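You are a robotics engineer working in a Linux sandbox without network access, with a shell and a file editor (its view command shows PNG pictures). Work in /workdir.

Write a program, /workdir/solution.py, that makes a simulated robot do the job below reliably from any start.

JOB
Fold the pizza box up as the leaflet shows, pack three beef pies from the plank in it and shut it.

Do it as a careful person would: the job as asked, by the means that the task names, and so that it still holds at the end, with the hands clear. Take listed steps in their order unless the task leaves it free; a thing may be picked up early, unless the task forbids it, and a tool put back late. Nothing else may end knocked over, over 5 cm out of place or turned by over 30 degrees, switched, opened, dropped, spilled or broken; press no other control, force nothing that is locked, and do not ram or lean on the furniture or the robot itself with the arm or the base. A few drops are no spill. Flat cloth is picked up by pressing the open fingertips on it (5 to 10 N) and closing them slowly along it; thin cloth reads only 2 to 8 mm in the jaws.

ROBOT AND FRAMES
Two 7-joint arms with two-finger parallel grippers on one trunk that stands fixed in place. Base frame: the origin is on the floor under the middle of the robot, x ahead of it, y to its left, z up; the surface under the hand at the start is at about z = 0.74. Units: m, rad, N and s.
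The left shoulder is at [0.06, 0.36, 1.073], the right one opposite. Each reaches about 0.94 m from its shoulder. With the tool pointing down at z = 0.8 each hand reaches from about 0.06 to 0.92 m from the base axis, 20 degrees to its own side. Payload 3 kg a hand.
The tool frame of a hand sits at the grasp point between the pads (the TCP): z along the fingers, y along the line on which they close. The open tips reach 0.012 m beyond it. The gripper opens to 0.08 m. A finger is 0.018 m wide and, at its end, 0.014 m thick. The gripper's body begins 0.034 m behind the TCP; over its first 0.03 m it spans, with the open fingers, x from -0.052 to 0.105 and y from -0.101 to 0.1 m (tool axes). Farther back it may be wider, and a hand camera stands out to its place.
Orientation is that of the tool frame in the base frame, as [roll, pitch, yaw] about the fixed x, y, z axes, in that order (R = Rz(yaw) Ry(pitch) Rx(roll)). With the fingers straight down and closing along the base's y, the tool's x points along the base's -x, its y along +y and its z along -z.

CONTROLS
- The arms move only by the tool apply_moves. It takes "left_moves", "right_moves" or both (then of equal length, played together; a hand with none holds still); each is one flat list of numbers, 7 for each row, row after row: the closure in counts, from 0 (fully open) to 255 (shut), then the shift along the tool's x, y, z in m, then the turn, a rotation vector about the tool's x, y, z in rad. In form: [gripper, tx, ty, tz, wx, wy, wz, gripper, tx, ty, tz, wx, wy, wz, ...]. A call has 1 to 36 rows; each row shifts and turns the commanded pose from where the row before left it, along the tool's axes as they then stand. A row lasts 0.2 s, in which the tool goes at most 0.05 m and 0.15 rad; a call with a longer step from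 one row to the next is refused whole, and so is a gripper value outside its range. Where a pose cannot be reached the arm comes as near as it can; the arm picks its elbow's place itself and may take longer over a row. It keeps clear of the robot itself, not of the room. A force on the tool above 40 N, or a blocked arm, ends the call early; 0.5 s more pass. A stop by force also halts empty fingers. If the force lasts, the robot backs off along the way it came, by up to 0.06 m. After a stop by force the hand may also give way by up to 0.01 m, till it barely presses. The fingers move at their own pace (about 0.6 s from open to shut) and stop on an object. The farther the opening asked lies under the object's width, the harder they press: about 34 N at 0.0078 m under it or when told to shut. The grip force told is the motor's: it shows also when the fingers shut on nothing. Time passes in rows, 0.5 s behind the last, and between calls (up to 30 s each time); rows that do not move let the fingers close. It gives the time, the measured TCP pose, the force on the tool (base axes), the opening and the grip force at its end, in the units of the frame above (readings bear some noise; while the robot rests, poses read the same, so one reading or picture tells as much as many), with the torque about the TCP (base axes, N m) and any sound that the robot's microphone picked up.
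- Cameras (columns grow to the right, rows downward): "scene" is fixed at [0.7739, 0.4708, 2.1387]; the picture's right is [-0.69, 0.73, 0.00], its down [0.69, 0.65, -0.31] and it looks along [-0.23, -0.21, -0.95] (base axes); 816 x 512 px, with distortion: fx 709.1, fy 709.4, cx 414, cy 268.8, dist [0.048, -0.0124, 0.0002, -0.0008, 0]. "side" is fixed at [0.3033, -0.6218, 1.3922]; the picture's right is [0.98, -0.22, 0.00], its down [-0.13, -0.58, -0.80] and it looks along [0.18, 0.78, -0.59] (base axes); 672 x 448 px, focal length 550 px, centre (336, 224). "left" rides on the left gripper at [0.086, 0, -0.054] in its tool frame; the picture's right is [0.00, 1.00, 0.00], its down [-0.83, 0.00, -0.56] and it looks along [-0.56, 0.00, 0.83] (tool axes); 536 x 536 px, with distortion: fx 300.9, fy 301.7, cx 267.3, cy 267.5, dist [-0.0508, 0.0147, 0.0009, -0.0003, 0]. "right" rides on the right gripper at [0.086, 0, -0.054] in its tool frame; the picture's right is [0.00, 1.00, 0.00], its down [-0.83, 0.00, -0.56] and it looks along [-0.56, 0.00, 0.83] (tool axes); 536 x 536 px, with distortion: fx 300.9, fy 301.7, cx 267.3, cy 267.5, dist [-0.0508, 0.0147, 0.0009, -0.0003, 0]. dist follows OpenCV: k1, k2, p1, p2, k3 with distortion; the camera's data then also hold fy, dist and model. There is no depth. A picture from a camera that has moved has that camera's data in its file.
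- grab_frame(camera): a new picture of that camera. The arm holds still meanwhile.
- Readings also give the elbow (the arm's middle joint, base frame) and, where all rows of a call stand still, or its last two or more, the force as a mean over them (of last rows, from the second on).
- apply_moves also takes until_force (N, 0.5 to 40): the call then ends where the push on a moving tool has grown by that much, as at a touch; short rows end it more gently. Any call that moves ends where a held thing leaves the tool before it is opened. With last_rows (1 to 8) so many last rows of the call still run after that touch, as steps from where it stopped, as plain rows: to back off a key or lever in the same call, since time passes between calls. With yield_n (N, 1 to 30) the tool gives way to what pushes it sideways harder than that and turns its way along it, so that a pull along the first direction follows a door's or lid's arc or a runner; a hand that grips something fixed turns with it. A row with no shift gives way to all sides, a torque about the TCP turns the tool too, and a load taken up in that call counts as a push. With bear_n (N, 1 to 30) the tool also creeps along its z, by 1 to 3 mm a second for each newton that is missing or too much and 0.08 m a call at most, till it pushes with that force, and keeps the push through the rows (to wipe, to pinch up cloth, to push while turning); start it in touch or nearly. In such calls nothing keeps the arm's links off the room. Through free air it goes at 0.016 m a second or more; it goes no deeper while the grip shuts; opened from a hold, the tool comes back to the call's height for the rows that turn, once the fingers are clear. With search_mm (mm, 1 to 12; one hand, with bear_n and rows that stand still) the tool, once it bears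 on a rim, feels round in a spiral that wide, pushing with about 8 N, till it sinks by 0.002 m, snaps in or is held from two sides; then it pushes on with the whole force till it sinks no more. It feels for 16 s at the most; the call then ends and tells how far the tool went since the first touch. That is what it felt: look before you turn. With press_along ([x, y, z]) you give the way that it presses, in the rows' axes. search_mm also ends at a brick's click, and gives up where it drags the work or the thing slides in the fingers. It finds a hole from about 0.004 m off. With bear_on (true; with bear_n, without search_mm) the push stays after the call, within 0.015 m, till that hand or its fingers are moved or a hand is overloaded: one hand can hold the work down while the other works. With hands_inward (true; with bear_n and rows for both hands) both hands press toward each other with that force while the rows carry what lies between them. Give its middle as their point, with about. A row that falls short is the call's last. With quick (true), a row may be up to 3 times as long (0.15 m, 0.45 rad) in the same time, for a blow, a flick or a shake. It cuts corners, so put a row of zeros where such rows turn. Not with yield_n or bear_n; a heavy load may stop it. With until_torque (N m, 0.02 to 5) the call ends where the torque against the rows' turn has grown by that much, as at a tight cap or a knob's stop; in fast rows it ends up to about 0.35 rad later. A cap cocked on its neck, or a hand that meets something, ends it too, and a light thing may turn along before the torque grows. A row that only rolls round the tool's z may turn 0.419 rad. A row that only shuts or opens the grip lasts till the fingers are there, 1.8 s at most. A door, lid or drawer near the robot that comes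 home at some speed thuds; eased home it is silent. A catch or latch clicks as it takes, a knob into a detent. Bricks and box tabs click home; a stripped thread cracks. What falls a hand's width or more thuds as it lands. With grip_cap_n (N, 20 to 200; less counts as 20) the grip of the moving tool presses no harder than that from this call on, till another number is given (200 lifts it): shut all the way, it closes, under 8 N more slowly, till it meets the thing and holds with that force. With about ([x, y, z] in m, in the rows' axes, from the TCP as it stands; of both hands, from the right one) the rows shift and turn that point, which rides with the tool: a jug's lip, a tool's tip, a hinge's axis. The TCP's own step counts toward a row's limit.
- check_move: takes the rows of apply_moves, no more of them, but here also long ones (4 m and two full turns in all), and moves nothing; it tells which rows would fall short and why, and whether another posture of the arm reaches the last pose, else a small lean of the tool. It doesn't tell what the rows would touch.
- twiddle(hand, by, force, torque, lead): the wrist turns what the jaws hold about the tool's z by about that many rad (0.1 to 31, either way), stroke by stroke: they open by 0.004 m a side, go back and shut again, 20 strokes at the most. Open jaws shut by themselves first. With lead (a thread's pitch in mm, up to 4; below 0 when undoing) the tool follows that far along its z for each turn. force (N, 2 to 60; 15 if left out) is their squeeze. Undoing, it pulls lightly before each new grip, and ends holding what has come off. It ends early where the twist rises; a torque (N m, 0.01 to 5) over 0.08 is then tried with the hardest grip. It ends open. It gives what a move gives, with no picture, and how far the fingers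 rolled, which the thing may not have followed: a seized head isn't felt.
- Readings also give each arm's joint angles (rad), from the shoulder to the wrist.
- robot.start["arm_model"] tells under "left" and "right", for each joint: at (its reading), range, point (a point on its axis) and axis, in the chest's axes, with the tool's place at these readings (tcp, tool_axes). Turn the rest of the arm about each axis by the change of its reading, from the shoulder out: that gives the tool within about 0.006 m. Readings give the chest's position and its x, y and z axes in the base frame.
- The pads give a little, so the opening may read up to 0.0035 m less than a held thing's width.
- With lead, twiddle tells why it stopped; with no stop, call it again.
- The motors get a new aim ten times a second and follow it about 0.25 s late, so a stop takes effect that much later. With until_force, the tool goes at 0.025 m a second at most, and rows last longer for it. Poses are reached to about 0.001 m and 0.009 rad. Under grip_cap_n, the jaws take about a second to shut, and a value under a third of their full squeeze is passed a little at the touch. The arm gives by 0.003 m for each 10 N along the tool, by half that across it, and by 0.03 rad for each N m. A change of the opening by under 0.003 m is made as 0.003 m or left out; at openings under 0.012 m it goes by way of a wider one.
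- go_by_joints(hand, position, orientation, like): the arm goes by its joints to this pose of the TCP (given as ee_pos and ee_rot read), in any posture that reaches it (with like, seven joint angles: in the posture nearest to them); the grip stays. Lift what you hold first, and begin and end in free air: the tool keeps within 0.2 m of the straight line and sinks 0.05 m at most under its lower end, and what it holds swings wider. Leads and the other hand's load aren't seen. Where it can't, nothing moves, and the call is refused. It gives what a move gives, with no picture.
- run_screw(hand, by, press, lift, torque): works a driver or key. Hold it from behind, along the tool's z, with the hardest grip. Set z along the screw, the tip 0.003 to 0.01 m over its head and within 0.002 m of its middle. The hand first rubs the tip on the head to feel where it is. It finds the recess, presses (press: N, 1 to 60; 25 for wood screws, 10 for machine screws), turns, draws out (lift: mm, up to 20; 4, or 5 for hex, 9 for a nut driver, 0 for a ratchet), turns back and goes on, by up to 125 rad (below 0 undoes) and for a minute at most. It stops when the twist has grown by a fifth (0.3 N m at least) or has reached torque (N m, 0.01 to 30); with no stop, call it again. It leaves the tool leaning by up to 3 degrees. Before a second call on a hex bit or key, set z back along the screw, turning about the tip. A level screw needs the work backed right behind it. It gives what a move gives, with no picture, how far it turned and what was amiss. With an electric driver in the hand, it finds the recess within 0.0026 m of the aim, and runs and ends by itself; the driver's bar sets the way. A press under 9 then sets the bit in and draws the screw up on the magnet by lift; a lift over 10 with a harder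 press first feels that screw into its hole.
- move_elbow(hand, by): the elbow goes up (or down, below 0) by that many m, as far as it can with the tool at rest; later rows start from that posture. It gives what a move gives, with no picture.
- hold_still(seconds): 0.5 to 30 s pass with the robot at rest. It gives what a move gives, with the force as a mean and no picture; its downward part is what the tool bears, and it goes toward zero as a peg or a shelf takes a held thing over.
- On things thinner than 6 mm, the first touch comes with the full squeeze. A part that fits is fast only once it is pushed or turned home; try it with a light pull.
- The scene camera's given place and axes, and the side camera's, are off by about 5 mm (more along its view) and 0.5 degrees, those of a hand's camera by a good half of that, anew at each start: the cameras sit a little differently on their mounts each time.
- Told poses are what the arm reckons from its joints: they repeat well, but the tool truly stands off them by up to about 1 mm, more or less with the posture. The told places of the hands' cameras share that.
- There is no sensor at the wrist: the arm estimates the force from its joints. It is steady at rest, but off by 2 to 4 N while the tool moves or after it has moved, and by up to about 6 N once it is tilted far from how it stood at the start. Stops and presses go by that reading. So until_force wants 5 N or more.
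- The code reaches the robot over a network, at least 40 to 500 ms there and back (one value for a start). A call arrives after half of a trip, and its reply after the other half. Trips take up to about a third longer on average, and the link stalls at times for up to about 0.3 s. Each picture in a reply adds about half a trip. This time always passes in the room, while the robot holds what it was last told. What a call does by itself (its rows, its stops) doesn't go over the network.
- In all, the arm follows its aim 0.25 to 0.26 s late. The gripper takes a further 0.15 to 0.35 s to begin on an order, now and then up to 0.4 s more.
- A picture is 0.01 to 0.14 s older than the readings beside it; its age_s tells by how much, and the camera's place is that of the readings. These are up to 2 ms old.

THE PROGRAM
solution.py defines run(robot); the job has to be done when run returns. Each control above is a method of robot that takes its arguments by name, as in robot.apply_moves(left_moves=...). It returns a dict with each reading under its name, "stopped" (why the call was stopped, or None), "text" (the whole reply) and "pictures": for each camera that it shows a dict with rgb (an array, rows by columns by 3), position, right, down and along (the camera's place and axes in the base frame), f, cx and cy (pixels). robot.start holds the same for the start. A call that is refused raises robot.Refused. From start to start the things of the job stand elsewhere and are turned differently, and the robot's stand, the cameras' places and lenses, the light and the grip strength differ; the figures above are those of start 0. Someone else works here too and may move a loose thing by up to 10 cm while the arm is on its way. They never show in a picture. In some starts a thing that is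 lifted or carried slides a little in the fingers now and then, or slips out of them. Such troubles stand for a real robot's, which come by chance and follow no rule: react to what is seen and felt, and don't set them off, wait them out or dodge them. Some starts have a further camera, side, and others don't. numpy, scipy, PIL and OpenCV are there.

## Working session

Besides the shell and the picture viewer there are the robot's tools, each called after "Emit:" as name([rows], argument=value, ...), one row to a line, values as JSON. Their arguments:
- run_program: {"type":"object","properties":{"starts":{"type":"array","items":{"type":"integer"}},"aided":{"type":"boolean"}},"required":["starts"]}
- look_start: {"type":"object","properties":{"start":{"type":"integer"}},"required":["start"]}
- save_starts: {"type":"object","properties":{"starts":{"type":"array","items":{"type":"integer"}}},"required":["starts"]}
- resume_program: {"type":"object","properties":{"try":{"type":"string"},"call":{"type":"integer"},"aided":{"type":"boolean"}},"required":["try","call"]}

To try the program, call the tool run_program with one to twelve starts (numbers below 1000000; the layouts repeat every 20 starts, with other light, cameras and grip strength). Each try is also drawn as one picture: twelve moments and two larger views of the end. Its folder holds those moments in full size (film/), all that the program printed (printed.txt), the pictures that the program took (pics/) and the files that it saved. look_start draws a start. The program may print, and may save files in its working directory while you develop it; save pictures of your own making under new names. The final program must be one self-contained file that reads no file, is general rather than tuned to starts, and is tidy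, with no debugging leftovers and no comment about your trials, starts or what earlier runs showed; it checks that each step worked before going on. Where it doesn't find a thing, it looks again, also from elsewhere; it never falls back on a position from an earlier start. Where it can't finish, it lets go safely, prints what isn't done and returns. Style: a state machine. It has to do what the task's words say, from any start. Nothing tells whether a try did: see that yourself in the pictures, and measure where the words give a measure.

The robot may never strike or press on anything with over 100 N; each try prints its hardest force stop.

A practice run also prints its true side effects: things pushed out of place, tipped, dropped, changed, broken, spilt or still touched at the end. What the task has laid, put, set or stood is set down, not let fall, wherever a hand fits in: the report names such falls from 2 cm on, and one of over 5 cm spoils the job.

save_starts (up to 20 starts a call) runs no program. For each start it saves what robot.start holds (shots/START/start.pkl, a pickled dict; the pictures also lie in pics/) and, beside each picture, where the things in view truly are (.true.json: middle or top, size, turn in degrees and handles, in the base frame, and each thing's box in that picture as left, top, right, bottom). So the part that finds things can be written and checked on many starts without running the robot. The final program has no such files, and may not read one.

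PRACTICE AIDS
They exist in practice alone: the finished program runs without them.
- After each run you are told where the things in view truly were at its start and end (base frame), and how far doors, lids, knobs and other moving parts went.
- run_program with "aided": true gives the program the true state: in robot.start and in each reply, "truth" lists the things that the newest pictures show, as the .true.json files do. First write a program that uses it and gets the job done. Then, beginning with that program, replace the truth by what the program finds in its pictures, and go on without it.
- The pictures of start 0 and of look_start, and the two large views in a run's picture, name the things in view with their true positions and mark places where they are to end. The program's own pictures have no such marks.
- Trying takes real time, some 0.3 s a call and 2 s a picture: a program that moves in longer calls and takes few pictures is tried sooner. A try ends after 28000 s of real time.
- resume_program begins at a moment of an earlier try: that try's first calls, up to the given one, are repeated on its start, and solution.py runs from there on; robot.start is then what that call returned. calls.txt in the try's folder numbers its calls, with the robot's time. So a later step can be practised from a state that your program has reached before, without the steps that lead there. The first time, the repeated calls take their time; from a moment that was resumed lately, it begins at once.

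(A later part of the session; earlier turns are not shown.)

Emit:
run_program(starts=[285,288,289,292,293,294,296,297,298,299,310,331])

```text
start 285: the program ran to its end; ended at 735 s after 365 calls; force stops 0; side effects: none; picture: runs/158_start285/film.png
truly, at the start (base frame, m): pizza box middle [0.467, 0.004, 0.741], turned 159.0 degrees; beef pie middle [0.364, 0.327, 0.766], turned 92.0 degrees; pizza box inside top [0.467, 0.003, 0.743], turned 159.0 degrees; beef pie middle [0.462, 0.342, 0.766], turned 132.0 degrees; beef pie middle [0.56, 0.333, 0.766], turned 172.0 degrees; plank middle [0.462, 0.336, 0.746], turned -88.0 degrees; pizza box right side middle [0.359, 0.045, 0.741], turned to 0.0 degrees (shut 90.0, open 0.0); pizza box right front ear middle [0.402, 0.16, 0.741], turned to -0.0 degrees (shut 90.0, open 0.0); pizza box front wall middle [0.51, 0.117, 0.741], turned to -0.0 degrees (shut 90.0, open 0.0); pizza box right back ear middle [0.317, -0.068, 0.741], turned to 0.0 degrees (shut 90.0, open 0.0); pizza box back wall middle [0.425, -0.109, 0.741], turned to -0.0 degrees (shut 90.0, open 0.0); pizza box wall top middle [0.519, 0.143, 0.741], turned to -0.0 degrees (shut 90.0, open 0.0); pizza box inner wall middle [0.529, 0.168, 0.741], turned to 0.0 degrees (shut 90.0, open 0.0); pizza box left side middle [0.575, -0.036, 0.741], turned to 0.0 degrees (shut 90.0, open 0.0); pizza box left front ear middle [0.618, 0.078, 0.741], turned to -0.0 degrees (shut 90.0, open 0.0); pizza box left back ear middle [0.533, -0.149, 0.741], turned to 0.0 degrees (shut 90.0, open 0.0)
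truly, at the end (base frame, m): pizza box middle [0.432, 0.018, 0.741], turned 179.0 degrees; beef pie middle [0.432, -0.008, 0.757], turned 91.0 degrees; pizza box inside top [0.432, 0.017, 0.743], turned 179.0 degrees; beef pie middle [0.39, 0.053, 0.757], turned 130.0 degrees; beef pie middle [0.477, 0.052, 0.757], turned 171.0 degrees; pizza box wall top middle [0.433, 0.112, 0.79], turned to 79.5 degrees (shut 90.0, open 0.0); pizza box lid middle [0.432, 0.014, 0.79], turned to 89.4 degrees (shut 90.0, open 0.0); pizza box lid flap middle [0.433, 0.102, 0.77], turned to 99.7 degrees (shut 90.0, open 0.0); pizza box inner wall middle [0.433, 0.108, 0.767], turned to 99.5 degrees (shut 90.0, open 0.0); pizza box front wall middle [0.433, 0.115, 0.766], turned to 89.5 degrees (shut 90.0, open 0.0); pizza box right front ear middle [0.37, 0.113, 0.766], turned to 89.6 degrees (shut 90.0, open 0.0); pizza box left front ear middle [0.496, 0.111, 0.766], turned to 89.6 degrees (shut 90.0, open 0.0); pizza box right lid wing middle [0.344, 0.019, 0.771], turned to 87.6 degrees (shut 90.0, open 0.0); pizza box left lid wing middle [0.519, 0.016, 0.771], turned to 87.6 degrees (shut 90.0, open 0.0); pizza box back wall middle [0.43, -0.078, 0.766], turned to 90.4 degrees (shut 90.0, open 0.0); pizza box right side middle [0.34, 0.02, 0.766], turned to 89.1 degrees (shut 90.0, open 0.0)
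truly, parts that move: pizza box right side turns from 90 (shut) to 0 (open) degrees: 0 at the start, 0 to 138.1 on the way, 89.1 at the end; pizza box right front ear turns from 90 (shut) to 0 (open) degrees: -0 at the start, -5.2 to 158.3 on the way, 89.6 at the end; pizza box front wall turns from 90 (shut) to 0 (open) degrees: -0 at the start, -0.1 to 90.6 on the way, 89.5 at the end; pizza box right back ear turns from 90 (shut) to 0 (open) degrees: 0 at the start, -5.4 to 158.1 on the way, 91.3 at the end; pizza box back wall turns from 90 (shut) to 0 (open) degrees: -0 at the start, -0.6 to 90.4 on the way, 90.4 at the end; pizza box wall top turns from 90 (shut) to 0 (open) degrees: -0 at the start, -0.3 to 88.2 on the way, 79.5 at the end; pizza box inner wall turns from 90 (shut) to 0 (open) degrees: 0 at the start, 0 to 108.8 on the way, 99.5 at the end; pizza box left side turns from 90 (shut) to 0 (open) degrees: 0 at the start, 0 to 135.1 on the way, 89.1 at the end
While packing the pies: the pie is not between the fingers
The box is folded, packed and shut.

start 288: the program ran to its end; ended at 957 s after 428 calls; force stops 1, the hardest at 40 N; side effects: none; picture: runs/158_start288/film.png
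truly, at the start (base frame, m): pizza box middle [0.439, 0.03, 0.741], turned -164.0 degrees; beef pie middle [0.529, 0.37, 0.766], turned 69.0 degrees; pizza box inside top [0.44, 0.028, 0.743], turned -164.0 degrees; beef pie middle [0.566, 0.279, 0.766], turned 109.0 degrees; beef pie middle [0.472, 0.45, 0.766], turned 29.0 degrees; box leaflet middle [0.814, 0.0, 0.873], turned -85.0 degrees; pizza box left back ear middle [0.583, -0.054, 0.741], turned to 0.0 degrees (shut 90.0, open 0.0); pizza box left side middle [0.55, 0.062, 0.741], turned to 0.0 degrees (shut 90.0, open 0.0); pizza box left lid wing middle [0.606, -0.172, 0.741], turned to 0.0 degrees (shut 90.0, open 0.0); pizza box left front ear middle [0.517, 0.179, 0.741], turned to -0.0 degrees (shut 90.0, open 0.0); pizza box back wall middle [0.472, -0.086, 0.741], turned to -0.0 degrees (shut 90.0, open 0.0); plank middle [0.524, 0.367, 0.746], turned -151.0 degrees; pizza box lid middle [0.504, -0.197, 0.741], turned to 0.0 degrees (shut 90.0, open 0.0); pizza box front wall middle [0.406, 0.146, 0.741], turned to -0.0 degrees (shut 90.0, open 0.0); pizza box wall top middle [0.399, 0.173, 0.741], turned to -0.0 degrees (shut 90.0, open 0.0); pizza box inner wall middle [0.391, 0.198, 0.741], turned to 0.0 degrees (shut 90.0, open 0.0)
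truly, at the end (base frame, m): pizza box middle [0.43, -0.005, 0.741], turned 178.0 degrees; beef pie middle [0.429, -0.032, 0.757], turned 107.0 degrees; pizza box inside top [0.429, -0.006, 0.743], turned 178.0 degrees; beef pie middle [0.389, 0.03, 0.757], turned 32.0 degrees; beef pie middle [0.471, 0.027, 0.757], turned -52.0 degrees; pizza box wall top middle [0.433, 0.089, 0.79], turned to 80.5 degrees (shut 90.0, open 0.0); pizza box lid middle [0.429, -0.009, 0.79], turned to 89.4 degrees (shut 90.0, open 0.0); pizza box lid flap middle [0.432, 0.079, 0.77], turned to 99.8 degrees (shut 90.0, open 0.0); pizza box inner wall middle [0.432, 0.085, 0.767], turned to 98.6 degrees (shut 90.0, open 0.0); pizza box front wall middle [0.433, 0.092, 0.766], turned to 89.5 degrees (shut 90.0, open 0.0); pizza box right front ear middle [0.37, 0.091, 0.766], turned to 89.6 degrees (shut 90.0, open 0.0); pizza box left front ear middle [0.495, 0.087, 0.766], turned to 89.6 degrees (shut 90.0, open 0.0); pizza box right lid wing middle [0.342, -0.003, 0.771], turned to 87.6 degrees (shut 90.0, open 0.0); pizza box left lid wing middle [0.517, -0.009, 0.771], turned to 87.6 degrees (shut 90.0, open 0.0); pizza box back wall middle [0.426, -0.101, 0.766], turned to 90.5 degrees (shut 90.0, open 0.0); pizza box right side middle [0.338, -0.002, 0.766], turned to 89.1 degrees (shut 90.0, open 0.0)
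truly, parts that move: pizza box left back ear turns from 90 (shut) to 0 (open) degrees: 0 at the start, 0 to 156 on the way, 90 at the end; pizza box left side turns from 90 (shut) to 0 (open) degrees: 0 at the start, 0 to 133.1 on the way, 89.1 at the end; pizza box left lid wing turns from 90 (shut) to 0 (open) degrees: 0 at the start, -0.1 to 99.6 on the way, 87.6 at the end; pizza box left front ear turns from 90 (shut) to 0 (open) degrees: -0 at the start, -0 to 156.4 on the way, 89.6 at the end; pizza box back wall turns from 90 (shut) to 0 (open) degrees: -0 at the start, -0.8 to 90.5 on the way, 90.5 at the end; pizza box lid turns from 90 (shut) to 0 (open) degrees: 0 at the start, -1.9 to 89.4 on the way, 89.4 at the end; pizza box front wall turns from 90 (shut) to 0 (open) degrees: -0 at the start, -0.1 to 90.6 on the way, 89.5 at the end; pizza box wall top turns from 90 (shut) to 0 (open) degrees: -0 at the start, -0.3 to 90 on the way, 80.5 at the end
While folding the side walls: stopped in row 6 (right hand): the force on the tool passed its limit at 40 N (the readings are from after the stop); the commanded pose is now the measured one
While lifting the wings: the fingers did not meet both edges of the card
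While packing the pies: the pie is not between the fingers
While packing the pies: the pie is no longer there
The box is folded, packed and shut.

start 289: the program ran to its end; ended at 227 s after 118 calls; force stops 0; side effects: none; picture: runs/158_start289/film.png
truly, at the start (base frame, m): pizza box middle [0.415, -0.005, 0.741], turned -172.0 degrees; beef pie middle [0.537, 0.335, 0.766], turned 138.0 degrees; pizza box inside top [0.416, -0.006, 0.743], turned -172.0 degrees; beef pie middle [0.636, 0.337, 0.766], turned 178.0 degrees; beef pie middle [0.441, 0.31, 0.766], turned 98.0 degrees; pizza box left side middle [0.53, 0.011, 0.741], turned to 0.0 degrees (shut 90.0, open 0.0); box leaflet middle [0.859, 0.061, 0.873], turned -106.0 degrees; pizza box left back ear middle [0.546, -0.108, 0.741], turned to 0.0 degrees (shut 90.0, open 0.0); pizza box left front ear middle [0.513, 0.133, 0.741], turned to -0.0 degrees (shut 90.0, open 0.0); pizza box back wall middle [0.432, -0.124, 0.741], turned to -0.0 degrees (shut 90.0, open 0.0); pizza box left lid wing middle [0.553, -0.227, 0.741], turned to 0.0 degrees (shut 90.0, open 0.0); pizza box inner wall middle [0.391, 0.169, 0.741], turned to 0.0 degrees (shut 90.0, open 0.0); plank middle [0.538, 0.329, 0.746], turned -82.0 degrees; pizza box wall top middle [0.395, 0.142, 0.741], turned to -0.0 degrees (shut 90.0, open 0.0); pizza box front wall middle [0.399, 0.115, 0.741], turned to -0.0 degrees (shut 90.0, open 0.0); pizza box right front ear middle [0.284, 0.101, 0.741], turned to -0.0 degrees (shut 90.0, open 0.0)
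truly, at the end (base frame, m): pizza box middle [0.663, -0.02, 0.741], turned 172.0 degrees; beef pie middle [0.537, 0.335, 0.766], turned 138.0 degrees; pizza box inside top [0.663, -0.022, 0.743], turned 172.0 degrees; beef pie middle [0.636, 0.337, 0.766], turned 178.0 degrees; beef pie middle [0.441, 0.31, 0.766], turned 98.0 degrees; pizza box lid middle [0.631, -0.254, 0.741], turned to -0.0 degrees (shut 90.0, open 0.0); pizza box front wall middle [0.68, 0.1, 0.742], turned to 0.1 degrees (shut 90.0, open 0.0); pizza box left front ear middle [0.78, 0.085, 0.766], turned to -24.1 degrees (shut 90.0, open 0.0); pizza box left side middle [0.752, -0.032, 0.766], turned to 94.6 degrees (shut 90.0, open 0.0); pizza box right front ear middle [0.578, 0.115, 0.763], turned to -0.0 degrees (shut 90.0, open 0.0); pizza box wall top middle [0.683, 0.127, 0.742], turned to -0.0 degrees (shut 90.0, open 0.0); pizza box right side middle [0.561, -0.006, 0.763], turned to 61.2 degrees (shut 90.0, open 0.0); pizza box back wall middle [0.646, -0.14, 0.741], turned to -0.0 degrees (shut 90.0, open 0.0); pizza box right lid wing middle [0.525, -0.243, 0.742], turned to 0.1 degrees (shut 90.0, open 0.0); pizza box left lid wing middle [0.735, -0.272, 0.742], turned to 1.3 degrees (shut 90.0, open 0.0); pizza box inner wall middle [0.687, 0.153, 0.742], turned to -0.0 degrees (shut 90.0, open 0.0)
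truly, parts that move: pizza box left side turns from 90 (shut) to 0 (open) degrees: 0 at the start, 0 to 159.1 on the way, 94.6 at the end; pizza box left back ear turns from 90 (shut) to 0 (open) degrees: 0 at the start, -66.8 to 0 on the way, -31.5 at the end; pizza box left front ear turns from 90 (shut) to 0 (open) degrees: -0 at the start, -66.3 to 0.2 on the way, -24.1 at the end; pizza box back wall turns from 90 (shut) to 0 (open) degrees: -0 at the start, -0.6 to 1.7 on the way, -0 at the end; pizza box left lid wing turns from 90 (shut) to 0 (open) degrees: 0 at the start, 0 to 1.4 on the way, 1.3 at the end; pizza box inner wall turns from 90 (shut) to 0 (open) degrees: 0 at the start, 0 to 0 on the way, -0 at the end; pizza box wall top turns from 90 (shut) to 0 (open) degrees: -0 at the start, -0 to -0 on the way, -0 at the end; pizza box front wall turns from 90 (shut) to 0 (open) degrees: -0 at the start, -0 to 1.6 on the way, 0.1 at the end
While folding the side walls: out of reach
While folding the side walls: out of reach
While letting go: out of reach
While folding the side walls: out of reach
While letting go: out of reach
Not finished: folding the side walls did not succeed, and the steps after it are not done.

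start 292: the program ran to its end; ended at 791 s after 342 calls; force stops 0; side effects: none; picture: runs/158_start292/film.png
truly, at the start (base frame, m): pizza box middle [0.437, 0.041, 0.741], turned 169.0 degrees; beef pie middle [0.448, 0.416, 0.766], turned -71.0 degrees; pizza box inside top [0.437, 0.04, 0.743], turned 169.0 degrees; beef pie middle [0.361, 0.462, 0.766], turned -31.0 degrees; beef pie middle [0.544, 0.393, 0.766], turned -111.0 degrees; plank middle [0.45, 0.422, 0.746], turned 69.0 degrees; pizza box left side middle [0.551, 0.02, 0.741], turned to 0.0 degrees (shut 90.0, open 0.0); pizza box left back ear middle [0.528, -0.098, 0.741], turned to 0.0 degrees (shut 90.0, open 0.0); box leaflet middle [0.767, 0.022, 0.873], turned -92.0 degrees; pizza box back wall middle [0.415, -0.077, 0.741], turned to -0.0 degrees (shut 90.0, open 0.0); pizza box left front ear middle [0.573, 0.14, 0.741], turned to -0.0 degrees (shut 90.0, open 0.0); pizza box front wall middle [0.46, 0.16, 0.741], turned to -0.0 degrees (shut 90.0, open 0.0); pizza box wall top middle [0.465, 0.187, 0.741], turned to -0.0 degrees (shut 90.0, open 0.0); pizza box right side middle [0.323, 0.063, 0.741], turned to 0.0 degrees (shut 90.0, open 0.0); pizza box inner wall middle [0.47, 0.213, 0.741], turned to 0.0 degrees (shut 90.0, open 0.0); pizza box left lid wing middle [0.496, -0.214, 0.741], turned to 0.0 degrees (shut 90.0, open 0.0)
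truly, at the end (base frame, m): pizza box middle [0.437, 0.034, 0.741], turned -179.0 degrees; beef pie middle [0.437, 0.008, 0.757], turned -163.0 degrees; pizza box inside top [0.437, 0.032, 0.743], turned -179.0 degrees; beef pie middle [0.393, 0.067, 0.757], turned -146.0 degrees; beef pie middle [0.477, 0.069, 0.757], turned -119.0 degrees; pizza box wall top middle [0.435, 0.127, 0.79], turned to 80.6 degrees (shut 90.0, open 0.0); pizza box lid middle [0.437, 0.029, 0.789], turned to 89.8 degrees (shut 90.0, open 0.0); pizza box lid flap middle [0.435, 0.117, 0.769], turned to 98.8 degrees (shut 90.0, open 0.0); pizza box inner wall middle [0.435, 0.123, 0.767], turned to 98.4 degrees (shut 90.0, open 0.0); pizza box front wall middle [0.435, 0.13, 0.766], turned to 89.5 degrees (shut 90.0, open 0.0); pizza box right front ear middle [0.372, 0.126, 0.766], turned to 89.6 degrees (shut 90.0, open 0.0); pizza box left front ear middle [0.497, 0.128, 0.766], turned to 89.6 degrees (shut 90.0, open 0.0); pizza box right lid wing middle [0.349, 0.031, 0.77], turned to 87.6 degrees (shut 90.0, open 0.0); pizza box left lid wing middle [0.524, 0.034, 0.77], turned to 87.6 degrees (shut 90.0, open 0.0); pizza box right side middle [0.345, 0.032, 0.766], turned to 89.2 degrees (shut 90.0, open 0.0); pizza box left side middle [0.528, 0.035, 0.766], turned to 89.2 degrees (shut 90.0, open 0.0)
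truly, parts that move: pizza box left side turns from 90 (shut) to 0 (open) degrees: 0 at the start, 0 to 135.7 on the way, 89.2 at the end; pizza box left back ear turns from 90 (shut) to 0 (open) degrees: 0 at the start, -1.9 to 157.1 on the way, 90.3 at the end; pizza box back wall turns from 90 (shut) to 0 (open) degrees: -0 at the start, -0.6 to 90.5 on the way, 90.5 at the end; pizza box left front ear turns from 90 (shut) to 0 (open) degrees: -0 at the start, -1.8 to 157.8 on the way, 89.6 at the end; pizza box front wall turns from 90 (shut) to 0 (open) degrees: -0 at the start, -0.1 to 90.6 on the way, 89.5 at the end; pizza box wall top turns from 90 (shut) to 0 (open) degrees: -0 at the start, -0.2 to 92.4 on the way, 80.6 at the end; pizza box right side turns from 90 (shut) to 0 (open) degrees: 0 at the start, 0 to 137.2 on the way, 89.2 at the end; pizza box inner wall turns from 90 (shut) to 0 (open) degrees: 0 at the start, 0 to 105.6 on the way, 98.4 at the end
The box is folded, packed and shut.

start 293: the program ran to its end; ended at 766 s after 377 calls; force stops 1, the hardest at 40 N; side effects: none; picture: runs/158_start293/film.png
truly, at the start (base frame, m): pizza box middle [0.462, -0.012, 0.741], turned -177.0 degrees; beef pie middle [0.536, 0.318, 0.766], turned -100.0 degrees; pizza box inside top [0.462, -0.014, 0.743], turned -177.0 degrees; beef pie middle [0.344, 0.354, 0.766], turned -20.0 degrees; beef pie middle [0.438, 0.324, 0.766], turned -60.0 degrees; pizza box left side middle [0.578, -0.007, 0.741], turned to 0.0 degrees (shut 90.0, open 0.0); pizza box left front ear middle [0.571, 0.116, 0.741], turned to -0.0 degrees (shut 90.0, open 0.0); pizza box front wall middle [0.456, 0.108, 0.741], turned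 to -0.0 degrees (shut 90.0, open 0.0); box leaflet middle [0.769, -0.043, 0.873], turned -85.0 degrees; pizza box left back ear middle [0.584, -0.127, 0.741], turned to 0.0 degrees (shut 90.0, open 0.0); pizza box wall top middle [0.455, 0.136, 0.741], turned to -0.0 degrees (shut 90.0, open 0.0); plank middle [0.439, 0.33, 0.746], turned 80.0 degrees; pizza box back wall middle [0.468, -0.133, 0.741], turned to -0.0 degrees (shut 90.0, open 0.0); pizza box inner wall middle [0.453, 0.162, 0.741], turned to 0.0 degrees (shut 90.0, open 0.0); pizza box right side middle [0.347, -0.018, 0.741], turned to 0.0 degrees (shut 90.0, open 0.0); pizza box right front ear middle [0.341, 0.104, 0.741], turned to -0.0 degrees (shut 90.0, open 0.0)
truly, at the end (base frame, m): pizza box middle [0.433, 0.018, 0.741], turned -179.0 degrees; beef pie middle [0.435, -0.008, 0.757], turned -100.0 degrees; pizza box inside top [0.434, 0.016, 0.743], turned -179.0 degrees; beef pie middle [0.391, 0.051, 0.757], turned -60.0 degrees; beef pie middle [0.475, 0.053, 0.757], turned -41.0 degrees; pizza box wall top middle [0.433, 0.111, 0.79], turned to 80.1 degrees (shut 90.0, open 0.0); pizza box lid middle [0.434, 0.013, 0.79], turned to 89.6 degrees (shut 90.0, open 0.0); pizza box lid flap middle [0.433, 0.101, 0.77], turned to 99.9 degrees (shut 90.0, open 0.0); pizza box inner wall middle [0.433, 0.108, 0.767], turned to 98.9 degrees (shut 90.0, open 0.0); pizza box front wall middle [0.433, 0.115, 0.766], turned to 89.5 degrees (shut 90.0, open 0.0); pizza box right front ear middle [0.37, 0.111, 0.766], turned to 89.6 degrees (shut 90.0, open 0.0); pizza box left front ear middle [0.495, 0.112, 0.766], turned to 89.6 degrees (shut 90.0, open 0.0); pizza box right lid wing middle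 [0.346, 0.016, 0.771], turned to 87.6 degrees (shut 90.0, open 0.0); pizza box left lid wing middle [0.521, 0.017, 0.771], turned to 87.6 degrees (shut 90.0, open 0.0); pizza box back wall middle [0.434, -0.079, 0.766], turned to 90.4 degrees (shut 90.0, open 0.0); pizza box right side middle [0.342, 0.017, 0.766], turned to 89.1 degrees (shut 90.0, open 0.0)
truly, parts that move: pizza box left side turns from 90 (shut) to 0 (open) degrees: 0 at the start, 0 to 134.8 on the way, 89.1 at the end; pizza box left front ear turns from 90 (shut) to 0 (open) degrees: -0 at the start, -0.7 to 155.7 on the way, 89.6 at the end; pizza box front wall turns from 90 (shut) to 0 (open) degrees: -0 at the start, -0.2 to 90.6 on the way, 89.5 at the end; pizza box left back ear turns from 90 (shut) to 0 (open) degrees: 0 at the start, -0.7 to 157.1 on the way, 89.8 at the end; pizza box wall top turns from 90 (shut) to 0 (open) degrees: -0 at the start, -0.2 to 96.3 on the way, 80.1 at the end; pizza box back wall turns from 90 (shut) to 0 (open) degrees: -0 at the start, -2.5 to 90.5 on the way, 90.4 at the end; pizza box inner wall turns from 90 (shut) to 0 (open) degrees: 0 at the start, 0 to 109.1 on the way, 98.9 at the end; pizza box right side turns from 90 (shut) to 0 (open) degrees: 0 at the start, 0 to 137 on the way, 89.1 at the end
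While folding the front ears: stopped in row 12 (right hand): the force on the tool passed its limit at 40 N (the readings are from after the stop); the commanded pose is now the measured one
The box is folded, packed and shut.

start 294: the program ran to its end; ended at 754 s after 358 calls; force stops 1, the hardest at 40 N; side effects: none; picture: runs/158_start294/film.png
truly, at the start (base frame, m): pizza box middle [0.496, 0.024, 0.741], turned 152.0 degrees; beef pie middle [0.583, 0.506, 0.766], turned -123.0 degrees; pizza box inside top [0.495, 0.023, 0.743], turned 152.0 degrees; beef pie middle [0.506, 0.326, 0.766], turned 157.0 degrees; beef pie middle [0.533, 0.421, 0.766], turned -163.0 degrees; pizza box back wall middle [0.44, -0.083, 0.741], turned to -0.0 degrees (shut 90.0, open 0.0); pizza box left back ear middle [0.542, -0.136, 0.741], turned to 0.0 degrees (shut 90.0, open 0.0); pizza box left side middle [0.598, -0.03, 0.741], turned to 0.0 degrees (shut 90.0, open 0.0); pizza box right back ear middle [0.338, -0.028, 0.741], turned to 0.0 degrees (shut 90.0, open 0.0); pizza box right side middle [0.394, 0.078, 0.741], turned to 0.0 degrees (shut 90.0, open 0.0); pizza box lid middle [0.385, -0.185, 0.741], turned to 0.0 degrees (shut 90.0, open 0.0); pizza box front wall middle [0.553, 0.131, 0.741], turned to -0.0 degrees (shut 90.0, open 0.0); pizza box left lid wing middle [0.477, -0.237, 0.741], turned to 0.0 degrees (shut 90.0, open 0.0); pizza box left front ear middle [0.656, 0.078, 0.741], turned to -0.0 degrees (shut 90.0, open 0.0); pizza box right lid wing middle [0.29, -0.138, 0.741], turned to 0.0 degrees (shut 90.0, open 0.0); pizza box wall top middle [0.565, 0.155, 0.741], turned to -0.0 degrees (shut 90.0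, open 0.0)
truly, at the end (base frame, m): pizza box middle [0.432, 0.028, 0.741], turned -178.0 degrees; beef pie middle [0.433, 0.001, 0.757], turned 159.0 degrees; pizza box inside top [0.432, 0.026, 0.743], turned -178.0 degrees; beef pie middle [0.389, 0.06, 0.757], turned 119.0 degrees; pizza box wall top middle [0.43, 0.121, 0.79], turned to 79.5 degrees (shut 90.0, open 0.0); pizza box lid middle [0.432, 0.023, 0.789], turned to 89.9 degrees (shut 90.0, open 0.0); pizza box lid flap middle [0.43, 0.111, 0.769], turned to 99.2 degrees (shut 90.0, open 0.0); pizza box inner wall middle [0.43, 0.117, 0.767], turned to 99.5 degrees (shut 90.0, open 0.0); pizza box front wall middle [0.429, 0.124, 0.766], turned to 89.5 degrees (shut 90.0, open 0.0); pizza box left front ear middle [0.492, 0.123, 0.766], turned to 89.6 degrees (shut 90.0, open 0.0); pizza box right front ear middle [0.367, 0.119, 0.766], turned to 89.6 degrees (shut 90.0, open 0.0); pizza box left lid wing middle [0.52, 0.028, 0.77], turned to 87.6 degrees (shut 90.0, open 0.0); pizza box right lid wing middle [0.344, 0.024, 0.77], turned to 87.6 degrees (shut 90.0, open 0.0); pizza box left side middle [0.524, 0.03, 0.766], turned to 89.2 degrees (shut 90.0, open 0.0); pizza box right side middle [0.34, 0.025, 0.766], turned to 89.2 degrees (shut 90.0, open 0.0); pizza box back wall middle [0.435, -0.069, 0.766], turned to 90.4 degrees (shut 90.0, open 0.0)
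truly, parts that move: pizza box back wall turns from 90 (shut) to 0 (open) degrees: -0 at the start, -0.7 to 90.5 on the way, 90.4 at the end; pizza box left back ear turns from 90 (shut) to 0 (open) degrees: 0 at the start, -1.8 to 156.6 on the way, 89.9 at the end; pizza box left side turns from 90 (shut) to 0 (open) degrees: 0 at the start, 0 to 135.7 on the way, 89.2 at the end; pizza box right back ear turns from 90 (shut) to 0 (open) degrees: 0 at the start, -4.7 to 157.6 on the way, 90.6 at the end; pizza box right side turns from 90 (shut) to 0 (open) degrees: 0 at the start, 0 to 137.6 on the way, 89.2 at the end; pizza box lid turns from 90 (shut) to 0 (open) degrees: 0 at the start, -1.9 to 89.9 on the way, 89.9 at the end; pizza box front wall turns from 90 (shut) to 0 (open) degrees: -0 at the start, -0.1 to 90.7 on the way, 89.5 at the end; pizza box left lid wing turns from 90 (shut) to 0 (open) degrees: 0 at the start, 0 to 98.4 on the way, 87.6 at the end
While sliding the card within reach: stopped in row 7 (left hand): the force on the tool passed its limit at 40 N (the readings are from after the stop); the commanded pose is now the measured one
The box is folded, packed and shut.

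start 296: the program ran to its end; ended at 673 s after 337 calls; force stops 0; side effects: none; picture: runs/158_start296/film.png
truly, at the start (base frame, m): pizza box middle [0.423, 0.032, 0.741], turned -173.0 degrees; beef pie middle [0.445, 0.422, 0.766], turned 47.0 degrees; pizza box inside top [0.423, 0.03, 0.743], turned -173.0 degrees; beef pie middle [0.421, 0.518, 0.766], turned 7.0 degrees; beef pie middle [0.445, 0.323, 0.766], turned 87.0 degrees; pizza box left side middle [0.538, 0.046, 0.741], turned to 0.0 degrees (shut 90.0, open 0.0); pizza box left front ear middle [0.522, 0.167, 0.741], turned to -0.0 degrees (shut 90.0, open 0.0); pizza box front wall middle [0.408, 0.152, 0.741], turned to -0.0 degrees (shut 90.0, open 0.0); plank middle [0.439, 0.421, 0.746], turned -173.0 degrees; pizza box wall top middle [0.404, 0.179, 0.741], turned to -0.0 degrees (shut 90.0, open 0.0); pizza box inner wall middle [0.401, 0.205, 0.741], turned to 0.0 degrees (shut 90.0, open 0.0); pizza box left back ear middle [0.552, -0.073, 0.741], turned to 0.0 degrees (shut 90.0, open 0.0); pizza box back wall middle [0.438, -0.088, 0.741], turned to -0.0 degrees (shut 90.0, open 0.0); pizza box right side middle [0.308, 0.017, 0.741], turned to 0.0 degrees (shut 90.0, open 0.0); box leaflet middle [0.819, 0.112, 0.873], turned -70.0 degrees; pizza box right front ear middle [0.293, 0.139, 0.741], turned to -0.0 degrees (shut 90.0, open 0.0)
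truly, at the end (base frame, m): pizza box middle [0.43, 0.022, 0.741], turned 176.0 degrees; beef pie middle [0.429, -0.004, 0.757], turned 83.0 degrees; pizza box inside top [0.43, 0.021, 0.743], turned 176.0 degrees; beef pie middle [0.39, 0.058, 0.757], turned -37.0 degrees; beef pie middle [0.475, 0.053, 0.757], turned -86.0 degrees; pizza box wall top middle [0.436, 0.116, 0.79], turned to 79.6 degrees (shut 90.0, open 0.0); pizza box lid middle [0.43, 0.018, 0.789], turned to 89.9 degrees (shut 90.0, open 0.0); pizza box lid flap middle [0.435, 0.106, 0.769], turned to 99.5 degrees (shut 90.0, open 0.0); pizza box inner wall middle [0.436, 0.112, 0.767], turned to 99.4 degrees (shut 90.0, open 0.0); pizza box front wall middle [0.436, 0.119, 0.766], turned to 89.5 degrees (shut 90.0, open 0.0); pizza box right front ear middle [0.374, 0.12, 0.766], turned to 89.6 degrees (shut 90.0, open 0.0); pizza box left front ear middle [0.499, 0.112, 0.766], turned to 89.6 degrees (shut 90.0, open 0.0); pizza box right lid wing middle [0.343, 0.026, 0.77], turned to 87.6 degrees (shut 90.0, open 0.0); pizza box left lid wing middle [0.518, 0.016, 0.77], turned to 87.7 degrees (shut 90.0, open 0.0); pizza box right side middle [0.339, 0.028, 0.766], turned to 89.2 degrees (shut 90.0, open 0.0); pizza box left side middle [0.522, 0.017, 0.766], turned to 89.2 degrees (shut 90.0, open 0.0)
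truly, parts that move: pizza box left side turns from 90 (shut) to 0 (open) degrees: 0 at the start, 0 to 137.6 on the way, 89.2 at the end; pizza box left front ear turns from 90 (shut) to 0 (open) degrees: -0 at the start, -4.5 to 156.9 on the way, 89.6 at the end; pizza box front wall turns from 90 (shut) to 0 (open) degrees: -0 at the start, -0.1 to 90.7 on the way, 89.5 at the end; pizza box wall top turns from 90 (shut) to 0 (open) degrees: -0 at the start, -0.2 to 90.5 on the way, 79.6 at the end; pizza box inner wall turns from 90 (shut) to 0 (open) degrees: 0 at the start, 0 to 108.6 on the way, 99.4 at the end; pizza box left back ear turns from 90 (shut) to 0 (open) degrees: 0 at the start, -4.6 to 157.3 on the way, 90.2 at the end; pizza box back wall turns from 90 (shut) to 0 (open) degrees: -0 at the start, -0.9 to 90.5 on the way, 90.5 at the end; pizza box right side turns from 90 (shut) to 0 (open) degrees: 0 at the start, 0 to 135.7 on the way, 89.2 at the end
The box is folded, packed and shut.

start 297: the program ran to its end; ended at 701 s after 351 calls; force stops 0; side effects: none; picture: runs/158_start297/film.png
truly, at the start (base frame, m): pizza box middle [0.484, 0.005, 0.741], turned -178.0 degrees; beef pie middle [0.546, 0.28, 0.766], turned 159.0 degrees; pizza box inside top [0.484, 0.003, 0.743], turned -178.0 degrees; beef pie middle [0.452, 0.311, 0.766], turned 119.0 degrees; beef pie middle [0.354, 0.317, 0.766], turned 79.0 degrees; plank middle [0.451, 0.305, 0.746], turned -101.0 degrees; pizza box right back ear middle [0.373, -0.12, 0.741], turned to 0.0 degrees (shut 90.0, open 0.0); pizza box right side middle [0.368, 0.0, 0.741], turned to 0.0 degrees (shut 90.0, open 0.0); pizza box inner wall middle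 [0.477, 0.18, 0.741], turned to 0.0 degrees (shut 90.0, open 0.0); pizza box back wall middle [0.488, -0.116, 0.741], turned to -0.0 degrees (shut 90.0, open 0.0); pizza box wall top middle [0.478, 0.153, 0.741], turned to -0.0 degrees (shut 90.0, open 0.0); pizza box front wall middle [0.479, 0.125, 0.741], turned to -0.0 degrees (shut 90.0, open 0.0); pizza box right lid wing middle [0.387, -0.239, 0.741], turned to 0.0 degrees (shut 90.0, open 0.0); pizza box left front ear middle [0.594, 0.131, 0.741], turned to -0.0 degrees (shut 90.0, open 0.0); pizza box right front ear middle [0.363, 0.122, 0.741], turned to -0.0 degrees (shut 90.0, open 0.0); pizza box lid middle [0.493, -0.231, 0.741], turned to 0.0 degrees (shut 90.0, open 0.0)
truly, at the end (base frame, m): pizza box middle [0.435, 0.001, 0.741], turned 178.0 degrees; beef pie middle [0.434, -0.025, 0.757], turned 157.0 degrees; pizza box inside top [0.435, 0.0, 0.743], turned 178.0 degrees; beef pie middle [0.392, 0.035, 0.757], turned 77.0 degrees; beef pie middle [0.477, 0.033, 0.757], turned 118.0 degrees; pizza box wall top middle [0.438, 0.095, 0.79], turned to 82.7 degrees (shut 90.0, open 0.0); pizza box lid middle [0.435, -0.003, 0.789], turned to 90.0 degrees (shut 90.0, open 0.0); pizza box lid flap middle [0.437, 0.084, 0.769], turned to 99.7 degrees (shut 90.0, open 0.0); pizza box inner wall middle [0.438, 0.091, 0.767], turned to 96.4 degrees (shut 90.0, open 0.0); pizza box front wall middle [0.438, 0.098, 0.766], turned to 89.4 degrees (shut 90.0, open 0.0); pizza box left front ear middle [0.5, 0.093, 0.766], turned to 89.6 degrees (shut 90.0, open 0.0); pizza box right front ear middle [0.375, 0.097, 0.766], turned to 89.6 degrees (shut 90.0, open 0.0); pizza box left lid wing middle [0.522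, -0.003, 0.77], turned to 87.6 degrees (shut 90.0, open 0.0); pizza box right lid wing middle [0.347, 0.003, 0.77], turned to 87.6 degrees (shut 90.0, open 0.0); pizza box left side middle [0.527, -0.002, 0.766], turned to 89.1 degrees (shut 90.0, open 0.0); pizza box back wall middle [0.432, -0.095, 0.766], turned to 90.3 degrees (shut 90.0, open 0.0)
truly, parts that move: pizza box right back ear turns from 90 (shut) to 0 (open) degrees: 0 at the start, -3 to 157.6 on the way, 90.7 at the end; pizza box right side turns from 90 (shut) to 0 (open) degrees: 0 at the start, 0 to 136.5 on the way, 89.2 at the end; pizza box inner wall turns from 90 (shut) to 0 (open) degrees: 0 at the start, 0 to 108.6 on the way, 96.4 at the end; pizza box back wall turns from 90 (shut) to 0 (open) degrees: -0 at the start, -0.6 to 90.5 on the way, 90.3 at the end; pizza box wall top turns from 90 (shut) to 0 (open) degrees: -0 at the start, -0.2 to 89.7 on the way, 82.7 at the end; pizza box front wall turns from 90 (shut) to 0 (open) degrees: -0 at the start, -0.1 to 90.6 on the way, 89.4 at the end; pizza box right lid wing turns from 90 (shut) to 0 (open) degrees: 0 at the start, 0 to 95.3 on the way, 87.6 at the end; pizza box left front ear turns from 90 (shut) to 0 (open) degrees: -0 at the start, -2.6 to 156.5 on the way, 89.6 at the end
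The box is folded, packed and shut.

start 298: the program ran to its end; ended at 820 s after 348 calls; force stops 0; side effects: none; picture: runs/158_start298/film.png
truly, at the start (base frame, m): pizza box middle [0.498, 0.06, 0.741], turned 155.0 degrees; beef pie middle [0.461, 0.475, 0.766], turned 77.0 degrees; pizza box inside top [0.498, 0.059, 0.743], turned 155.0 degrees; beef pie middle [0.652, 0.43, 0.766], turned 157.0 degrees; beef pie middle [0.56, 0.464, 0.766], turned 117.0 degrees; pizza box front wall middle [0.55, 0.169, 0.741], turned to -0.0 degrees (shut 90.0, open 0.0); pizza box wall top middle [0.562, 0.194, 0.741], turned to -0.0 degrees (shut 90.0, open 0.0); pizza box left side middle [0.603, 0.011, 0.741], turned to 0.0 degrees (shut 90.0, open 0.0); pizza box left front ear middle [0.655, 0.121, 0.741], turned to -0.0 degrees (shut 90.0, open 0.0); pizza box inner wall middle [0.574, 0.218, 0.741], turned to 0.0 degrees (shut 90.0, open 0.0); pizza box right side middle [0.394, 0.11, 0.741], turned to 0.0 degrees (shut 90.0, open 0.0); pizza box right front ear middle [0.447, 0.221, 0.741], turned to -0.0 degrees (shut 90.0, open 0.0); plank middle [0.558, 0.458, 0.746], turned -103.0 degrees; pizza box back wall middle [0.446, -0.049, 0.741], turned to -0.0 degrees (shut 90.0, open 0.0); box leaflet middle [0.769, -0.023, 0.873], turned -95.0 degrees; pizza box left back ear middle [0.551, -0.098, 0.741], turned to 0.0 degrees (shut 90.0, open 0.0)
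truly, at the end (base frame, m): pizza box middle [0.433, 0.027, 0.741], turned -179.0 degrees; beef pie middle [0.434, 0.002, 0.757], turned 67.0 degrees; pizza box inside top [0.433, 0.025, 0.743], turned -179.0 degrees; beef pie middle [0.392, 0.062, 0.757], turned 27.0 degrees; beef pie middle [0.477, 0.063, 0.757], turned -13.0 degrees; pizza box wall top middle [0.432, 0.121, 0.79], turned to 80.7 degrees (shut 90.0, open 0.0); pizza box lid middle [0.433, 0.023, 0.789], turned to 89.8 degrees (shut 90.0, open 0.0); pizza box lid flap middle [0.432, 0.111, 0.77], turned to 99.3 degrees (shut 90.0, open 0.0); pizza box inner wall middle [0.432, 0.117, 0.767], turned to 98.4 degrees (shut 90.0, open 0.0); pizza box front wall middle [0.432, 0.124, 0.766], turned to 89.5 degrees (shut 90.0, open 0.0); pizza box right front ear middle [0.37, 0.12, 0.766], turned to 89.6 degrees (shut 90.0, open 0.0); pizza box left front ear middle [0.495, 0.121, 0.766], turned to 89.6 degrees (shut 90.0, open 0.0); pizza box right lid wing middle [0.345, 0.025, 0.77], turned to 87.6 degrees (shut 90.0, open 0.0); pizza box left lid wing middle [0.521, 0.027, 0.77], turned to 87.6 degrees (shut 90.0, open 0.0); pizza box back wall middle [0.434, -0.069, 0.766], turned to 90.4 degrees (shut 90.0, open 0.0); pizza box right side middle [0.341, 0.026, 0.766], turned to 89.1 degrees (shut 90.0, open 0.0)
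truly, parts that move: pizza box front wall turns from 90 (shut) to 0 (open) degrees: -0 at the start, -0.2 to 90.6 on the way, 89.5 at the end; pizza box wall top turns from 90 (shut) to 0 (open) degrees: -0 at the start, -0.2 to 96.2 on the way, 80.7 at the end; pizza box left side turns from 90 (shut) to 0 (open) degrees: 0 at the start, 0 to 138.2 on the way, 89.1 at the end; pizza box left front ear turns from 90 (shut) to 0 (open) degrees: -0 at the start, -5.3 to 157.2 on the way, 89.6 at the end; pizza box inner wall turns from 90 (shut) to 0 (open) degrees: 0 at the start, 0 to 107.4 on the way, 98.4 at the end; pizza box right side turns from 90 (shut) to 0 (open) degrees: 0 at the start, 0 to 136.6 on the way, 89.1 at the end; pizza box right front ear turns from 90 (shut) to 0 (open) degrees: -0 at the start, -3.3 to 157.5 on the way, 89.6 at the end; pizza box back wall turns from 90 (shut) to 0 (open) degrees: -0 at the start, -2.4 to 90.5 on the way, 90.4 at the end
The box is folded, packed and shut.

start 299: the program ran to its end; ended at 647 s after 330 calls; force stops 0; side effects: none; picture: runs/158_start299/film.png
truly, at the start (base frame, m): pizza box middle [0.415, -0.019, 0.741], turned 177.0 degrees; beef pie middle [0.425, 0.348, 0.766], turned -37.0 degrees; pizza box inside top [0.415, -0.02, 0.743], turned 177.0 degrees; beef pie middle [0.6, 0.26, 0.766], turned -117.0 degrees; beef pie middle [0.507, 0.293, 0.766], turned -77.0 degrees; pizza box left side middle [0.531, -0.025, 0.741], turned to 0.0 degrees (shut 90.0, open 0.0); box leaflet middle [0.851, 0.019, 0.873], turned -87.0 degrees; pizza box left front ear middle [0.537, 0.098, 0.741], turned to -0.0 degrees (shut 90.0, open 0.0); pizza box left back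 ear middle [0.524, -0.145, 0.741], turned to 0.0 degrees (shut 90.0, open 0.0); pizza box front wall middle [0.421, 0.102, 0.741], turned to -0.0 degrees (shut 90.0, open 0.0); pizza box back wall middle [0.409, -0.139, 0.741], turned to -0.0 degrees (shut 90.0, open 0.0); plank middle [0.51, 0.298, 0.746], turned 63.0 degrees; pizza box wall top middle [0.423, 0.129, 0.741], turned to -0.0 degrees (shut 90.0, open 0.0); pizza box left lid wing middle [0.509, -0.263, 0.741], turned to 0.0 degrees (shut 90.0, open 0.0); pizza box inner wall middle [0.424, 0.156, 0.741], turned to 0.0 degrees (shut 90.0, open 0.0); pizza box lid middle [0.403, -0.255, 0.741], turned to 0.0 degrees (shut 90.0, open 0.0)
truly, at the end (base frame, m): pizza box middle [0.44, 0.026, 0.741], turned -180.0 degrees; beef pie middle [0.441, 0.0, 0.757], turned -117.0 degrees; pizza box inside top [0.44, 0.024, 0.743], turned -180.0 degrees; beef pie middle [0.397, 0.061, 0.757], turned -76.0 degrees; beef pie middle [0.48, 0.06, 0.757], turned -53.0 degrees; pizza box wall top middle [0.439, 0.119, 0.79], turned to 79.8 degrees (shut 90.0, open 0.0); pizza box lid middle [0.44, 0.021, 0.789], turned to 89.6 degrees (shut 90.0, open 0.0); pizza box lid flap middle [0.439, 0.109, 0.77], turned to 99.8 degrees (shut 90.0, open 0.0); pizza box inner wall middle [0.439, 0.115, 0.767], turned to 99.2 degrees (shut 90.0, open 0.0); pizza box front wall middle [0.439, 0.122, 0.766], turned to 89.5 degrees (shut 90.0, open 0.0); pizza box right front ear middle [0.377, 0.119, 0.766], turned to 89.6 degrees (shut 90.0, open 0.0); pizza box left front ear middle [0.502, 0.119, 0.766], turned to 89.6 degrees (shut 90.0, open 0.0); pizza box right lid wing middle [0.352, 0.024, 0.771], turned to 87.6 degrees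 (shut 90.0, open 0.0); pizza box left lid wing middle [0.528, 0.025, 0.771], turned to 87.6 degrees (shut 90.0, open 0.0); pizza box right side middle [0.348, 0.025, 0.766], turned to 89.1 degrees (shut 90.0, open 0.0); pizza box left side middle [0.532, 0.026, 0.766], turned to 89.1 degrees (shut 90.0, open 0.0)
truly, parts that move: pizza box left side turns from 90 (shut) to 0 (open) degrees: 0 at the start, 0 to 136.9 on the way, 89.1 at the end; pizza box left front ear turns from 90 (shut) to 0 (open) degrees: -0 at the start, -3.5 to 157.3 on the way, 89.6 at the end; pizza box left back ear turns from 90 (shut) to 0 (open) degrees: 0 at the start, -3.6 to 156.8 on the way, 89.9 at the end; pizza box front wall turns from 90 (shut) to 0 (open) degrees: -0 at the start, -0.1 to 90.7 on the way, 89.5 at the end; pizza box back wall turns from 90 (shut) to 0 (open) degrees: -0 at the start, -0.7 to 90.5 on the way, 90.4 at the end; pizza box wall top turns from 90 (shut) to 0 (open) degrees: -0 at the start, -0.2 to 88.2 on the way, 79.8 at the end; pizza box left lid wing turns from 90 (shut) to 0 (open) degrees: 0 at the start, 0 to 99.6 on the way, 87.6 at the end; pizza box inner wall turns from 90 (shut) to 0 (open) degrees: 0 at the start, 0 to 109.4 on the way, 99.2 at the end
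The box is folded, packed and shut.

start 310: the program ran to its end; ended at 759 s after 357 calls; force stops 0; side effects: none; picture: runs/158_start310/film.png
truly, at the start (base frame, m): pizza box middle [0.606, 0.196, 0.741], turned 171.0 degrees; beef pie middle [0.68, 0.505, 0.766], turned -94.0 degrees; pizza box inside top [0.606, 0.194, 0.743], turned 171.0 degrees; beef pie middle [0.581, 0.499, 0.766], turned -54.0 degrees; beef pie middle [0.484, 0.517, 0.766], turned -14.0 degrees; plank middle [0.581, 0.505, 0.746], turned 86.0 degrees; pizza box right back ear middle [0.474, 0.095, 0.741], turned to 0.0 degrees (shut 90.0, open 0.0); pizza box right lid wing middle [0.465, -0.024, 0.741], turned to 0.0 degrees (shut 90.0, open 0.0); pizza box back wall middle [0.588, 0.077, 0.741], turned to -0.0 degrees (shut 90.0, open 0.0); pizza box lid middle [0.57, -0.037, 0.741], turned to 0.0 degrees (shut 90.0, open 0.0); pizza box right front ear middle [0.511, 0.335, 0.741], turned to -0.0 degrees (shut 90.0, open 0.0); pizza box right side middle [0.492, 0.214, 0.741], turned to 0.0 degrees (shut 90.0, open 0.0); pizza box inner wall middle [0.633, 0.369, 0.741], turned to 0.0 degrees (shut 90.0, open 0.0); pizza box lid flap middle [0.553, -0.147, 0.741], turned to 0.0 degrees (shut 90.0, open 0.0); pizza box left lid wing middle [0.674, -0.057, 0.741], turned to 0.0 degrees (shut 90.0, open 0.0); pizza box left back ear middle [0.702, 0.06, 0.741], turned to 0.0 degrees (shut 90.0, open 0.0)
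truly, at the end (base frame, m): pizza box middle [0.499, 0.024, 0.741], turned -180.0 degrees; beef pie middle [0.5, -0.002, 0.757], turned -143.0 degrees; pizza box inside top [0.499, 0.023, 0.743], turned -180.0 degrees; beef pie middle [0.457, 0.06, 0.757], turned 176.0 degrees; beef pie middle [0.54, 0.061, 0.757], turned -104.0 degrees; pizza box wall top middle [0.499, 0.118, 0.79], turned to 79.9 degrees (shut 90.0, open 0.0); pizza box lid middle [0.499, 0.02, 0.789], turned to 89.7 degrees (shut 90.0, open 0.0); pizza box lid flap middle [0.499, 0.108, 0.77], turned to 99.6 degrees (shut 90.0, open 0.0); pizza box inner wall middle [0.499, 0.114, 0.767], turned to 99.1 degrees (shut 90.0, open 0.0); pizza box front wall middle [0.499, 0.121, 0.766], turned to 89.5 degrees (shut 90.0, open 0.0); pizza box right front ear middle [0.436, 0.118, 0.766], turned to 89.6 degrees (shut 90.0, open 0.0); pizza box left front ear middle [0.562, 0.118, 0.766], turned to 89.6 degrees (shut 90.0, open 0.0); pizza box right lid wing middle [0.411, 0.023, 0.771], turned to 87.6 degrees (shut 90.0, open 0.0); pizza box left lid wing middle [0.587, 0.023, 0.771], turned to 87.6 degrees (shut 90.0, open 0.0); pizza box back wall middle [0.499, -0.072, 0.766], turned to 90.4 degrees (shut 90.0, open 0.0); pizza box right side middle [0.407, 0.024, 0.766], turned to 89.1 degrees (shut 90.0, open 0.0)
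truly, parts that move: pizza box right back ear turns from 90 (shut) to 0 (open) degrees: 0 at the start, -3 to 158.1 on the way, 91.1 at the end; pizza box right lid wing turns from 90 (shut) to 0 (open) degrees: 0 at the start, 0 to 96.4 on the way, 87.6 at the end; pizza box back wall turns from 90 (shut) to 0 (open) degrees: -0 at the start, -0.6 to 90.5 on the way, 90.4 at the end; pizza box lid turns from 90 (shut) to 0 (open) degrees: 0 at the start, -1.9 to 89.7 on the way, 89.7 at the end; pizza box right front ear turns from 90 (shut) to 0 (open) degrees: -0 at the start, -2.9 to 157.6 on the way, 89.6 at the end; pizza box right side turns from 90 (shut) to 0 (open) degrees: 0 at the start, -0.1 to 136 on the way, 89.1 at the end; pizza box inner wall turns from 90 (shut) to 0 (open) degrees: 0 at the start, 0 to 107 on the way, 99.1 at the end; pizza box lid flap turns from 90 (shut) to 0 (open) degrees: 0 at the start, 0 to 172 on the way, 99.6 at the end
The box is folded, packed and shut.

start 331: the program ran to its end; ended at 788 s after 377 calls; force stops 0; side effects: none; picture: runs/158_start331/film.png
truly, at the start (base frame, m): pizza box middle [0.67, 0.062, 0.741], turned 142.0 degrees; beef pie middle [0.676, 0.449, 0.766], turned -50.0 degrees; pizza box inside top [0.669, 0.061, 0.743], turned 142.0 degrees; beef pie middle [0.578, 0.461, 0.766], turned -10.0 degrees; beef pie middle [0.774, 0.46, 0.766], turned -90.0 degrees; pizza box back wall middle [0.597, -0.033, 0.741], turned to -0.0 degrees (shut 90.0, open 0.0); pizza box right back ear middle [0.506, 0.038, 0.741], turned to 0.0 degrees (shut 90.0, open 0.0); pizza box right side middle [0.579, 0.133, 0.741], turned to 0.0 degrees (shut 90.0, open 0.0);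 plank middle [0.676, 0.455, 0.746], turned 90.0 degrees; pizza box lid middle [0.526, -0.124, 0.741], turned to 0.0 degrees (shut 90.0, open 0.0); pizza box left back ear middle [0.688, -0.103, 0.741], turned to 0.0 degrees (shut 90.0, open 0.0); pizza box right lid wing middle [0.44, -0.062, 0.741], turned to 0.0 degrees (shut 90.0, open 0.0); pizza box left side middle [0.762, -0.008, 0.741], turned to 0.0 degrees (shut 90.0, open 0.0); pizza box left lid wing middle [0.608, -0.192, 0.741], turned to 0.0 degrees (shut 90.0, open 0.0); pizza box front wall middle [0.744, 0.158, 0.741], turned to -0.0 degrees (shut 90.0, open 0.0); pizza box right front ear middle [0.654, 0.23, 0.741], turned to -0.0 degrees (shut 90.0, open 0.0)
truly, at the end (base frame, m): pizza box middle [0.557, 0.03, 0.741], turned -179.0 degrees; pizza box inside top [0.557, 0.028, 0.743], turned -179.0 degrees; beef pie middle [0.517, 0.063, 0.757], turned -179.0 degrees; beef pie middle [0.599, 0.063, 0.757], turned -100.0 degrees; pizza box wall top middle [0.555, 0.123, 0.79], turned to 80.6 degrees (shut 90.0, open 0.0); pizza box lid middle [0.557, 0.025, 0.79], turned to 89.5 degrees (shut 90.0, open 0.0); pizza box lid flap middle [0.555, 0.113, 0.771], turned to 100.3 degrees (shut 90.0, open 0.0); pizza box inner wall middle [0.555, 0.119, 0.767], turned to 98.4 degrees (shut 90.0, open 0.0); pizza box front wall middle [0.554, 0.126, 0.766], turned to 89.5 degrees (shut 90.0, open 0.0); pizza box left front ear middle [0.617, 0.125, 0.766], turned to 89.6 degrees (shut 90.0, open 0.0); pizza box right front ear middle [0.492, 0.122, 0.766], turned to 89.6 degrees (shut 90.0, open 0.0); pizza box left lid wing middle [0.645, 0.031, 0.771], turned to 87.6 degrees (shut 90.0, open 0.0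); pizza box right lid wing middle [0.469, 0.026, 0.771], turned to 87.6 degrees (shut 90.0, open 0.0); pizza box back wall middle [0.559, -0.067, 0.766], turned to 90.4 degrees (shut 90.0, open 0.0); pizza box left side middle [0.649, 0.032, 0.766], turned to 89.1 degrees (shut 90.0, open 0.0); pizza box right side middle [0.465, 0.027, 0.766], turned to 89.1 degrees (shut 90.0, open 0.0)
truly, parts that move: pizza box back wall turns from 90 (shut) to 0 (open) degrees: -0 at the start, -2.5 to 90.4 on the way, 90.4 at the end; pizza box right back ear turns from 90 (shut) to 0 (open) degrees: 0 at the start, -3.4 to 157.5 on the way, 90.1 at the end; pizza box right side turns from 90 (shut) to 0 (open) degrees: 0 at the start, 0 to 136.7 on the way, 89.1 at the end; pizza box lid turns from 90 (shut) to 0 (open) degrees: 0 at the start, -2 to 89.5 on the way, 89.5 at the end; pizza box left back ear turns from 90 (shut) to 0 (open) degrees: 0 at the start, -2.2 to 158 on the way, 90 at the end; pizza box right lid wing turns from 90 (shut) to 0 (open) degrees: 0 at the start, 0 to 101 on the way, 87.6 at the end; pizza box left side turns from 90 (shut) to 0 (open) degrees: 0 at the start, 0 to 136 on the way, 89.1 at the end; pizza box left lid wing turns from 90 (shut) to 0 (open) degrees: 0 at the start, 0 to 96.9 on the way, 87.6 at the end
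The box is folded, packed and shut.
```

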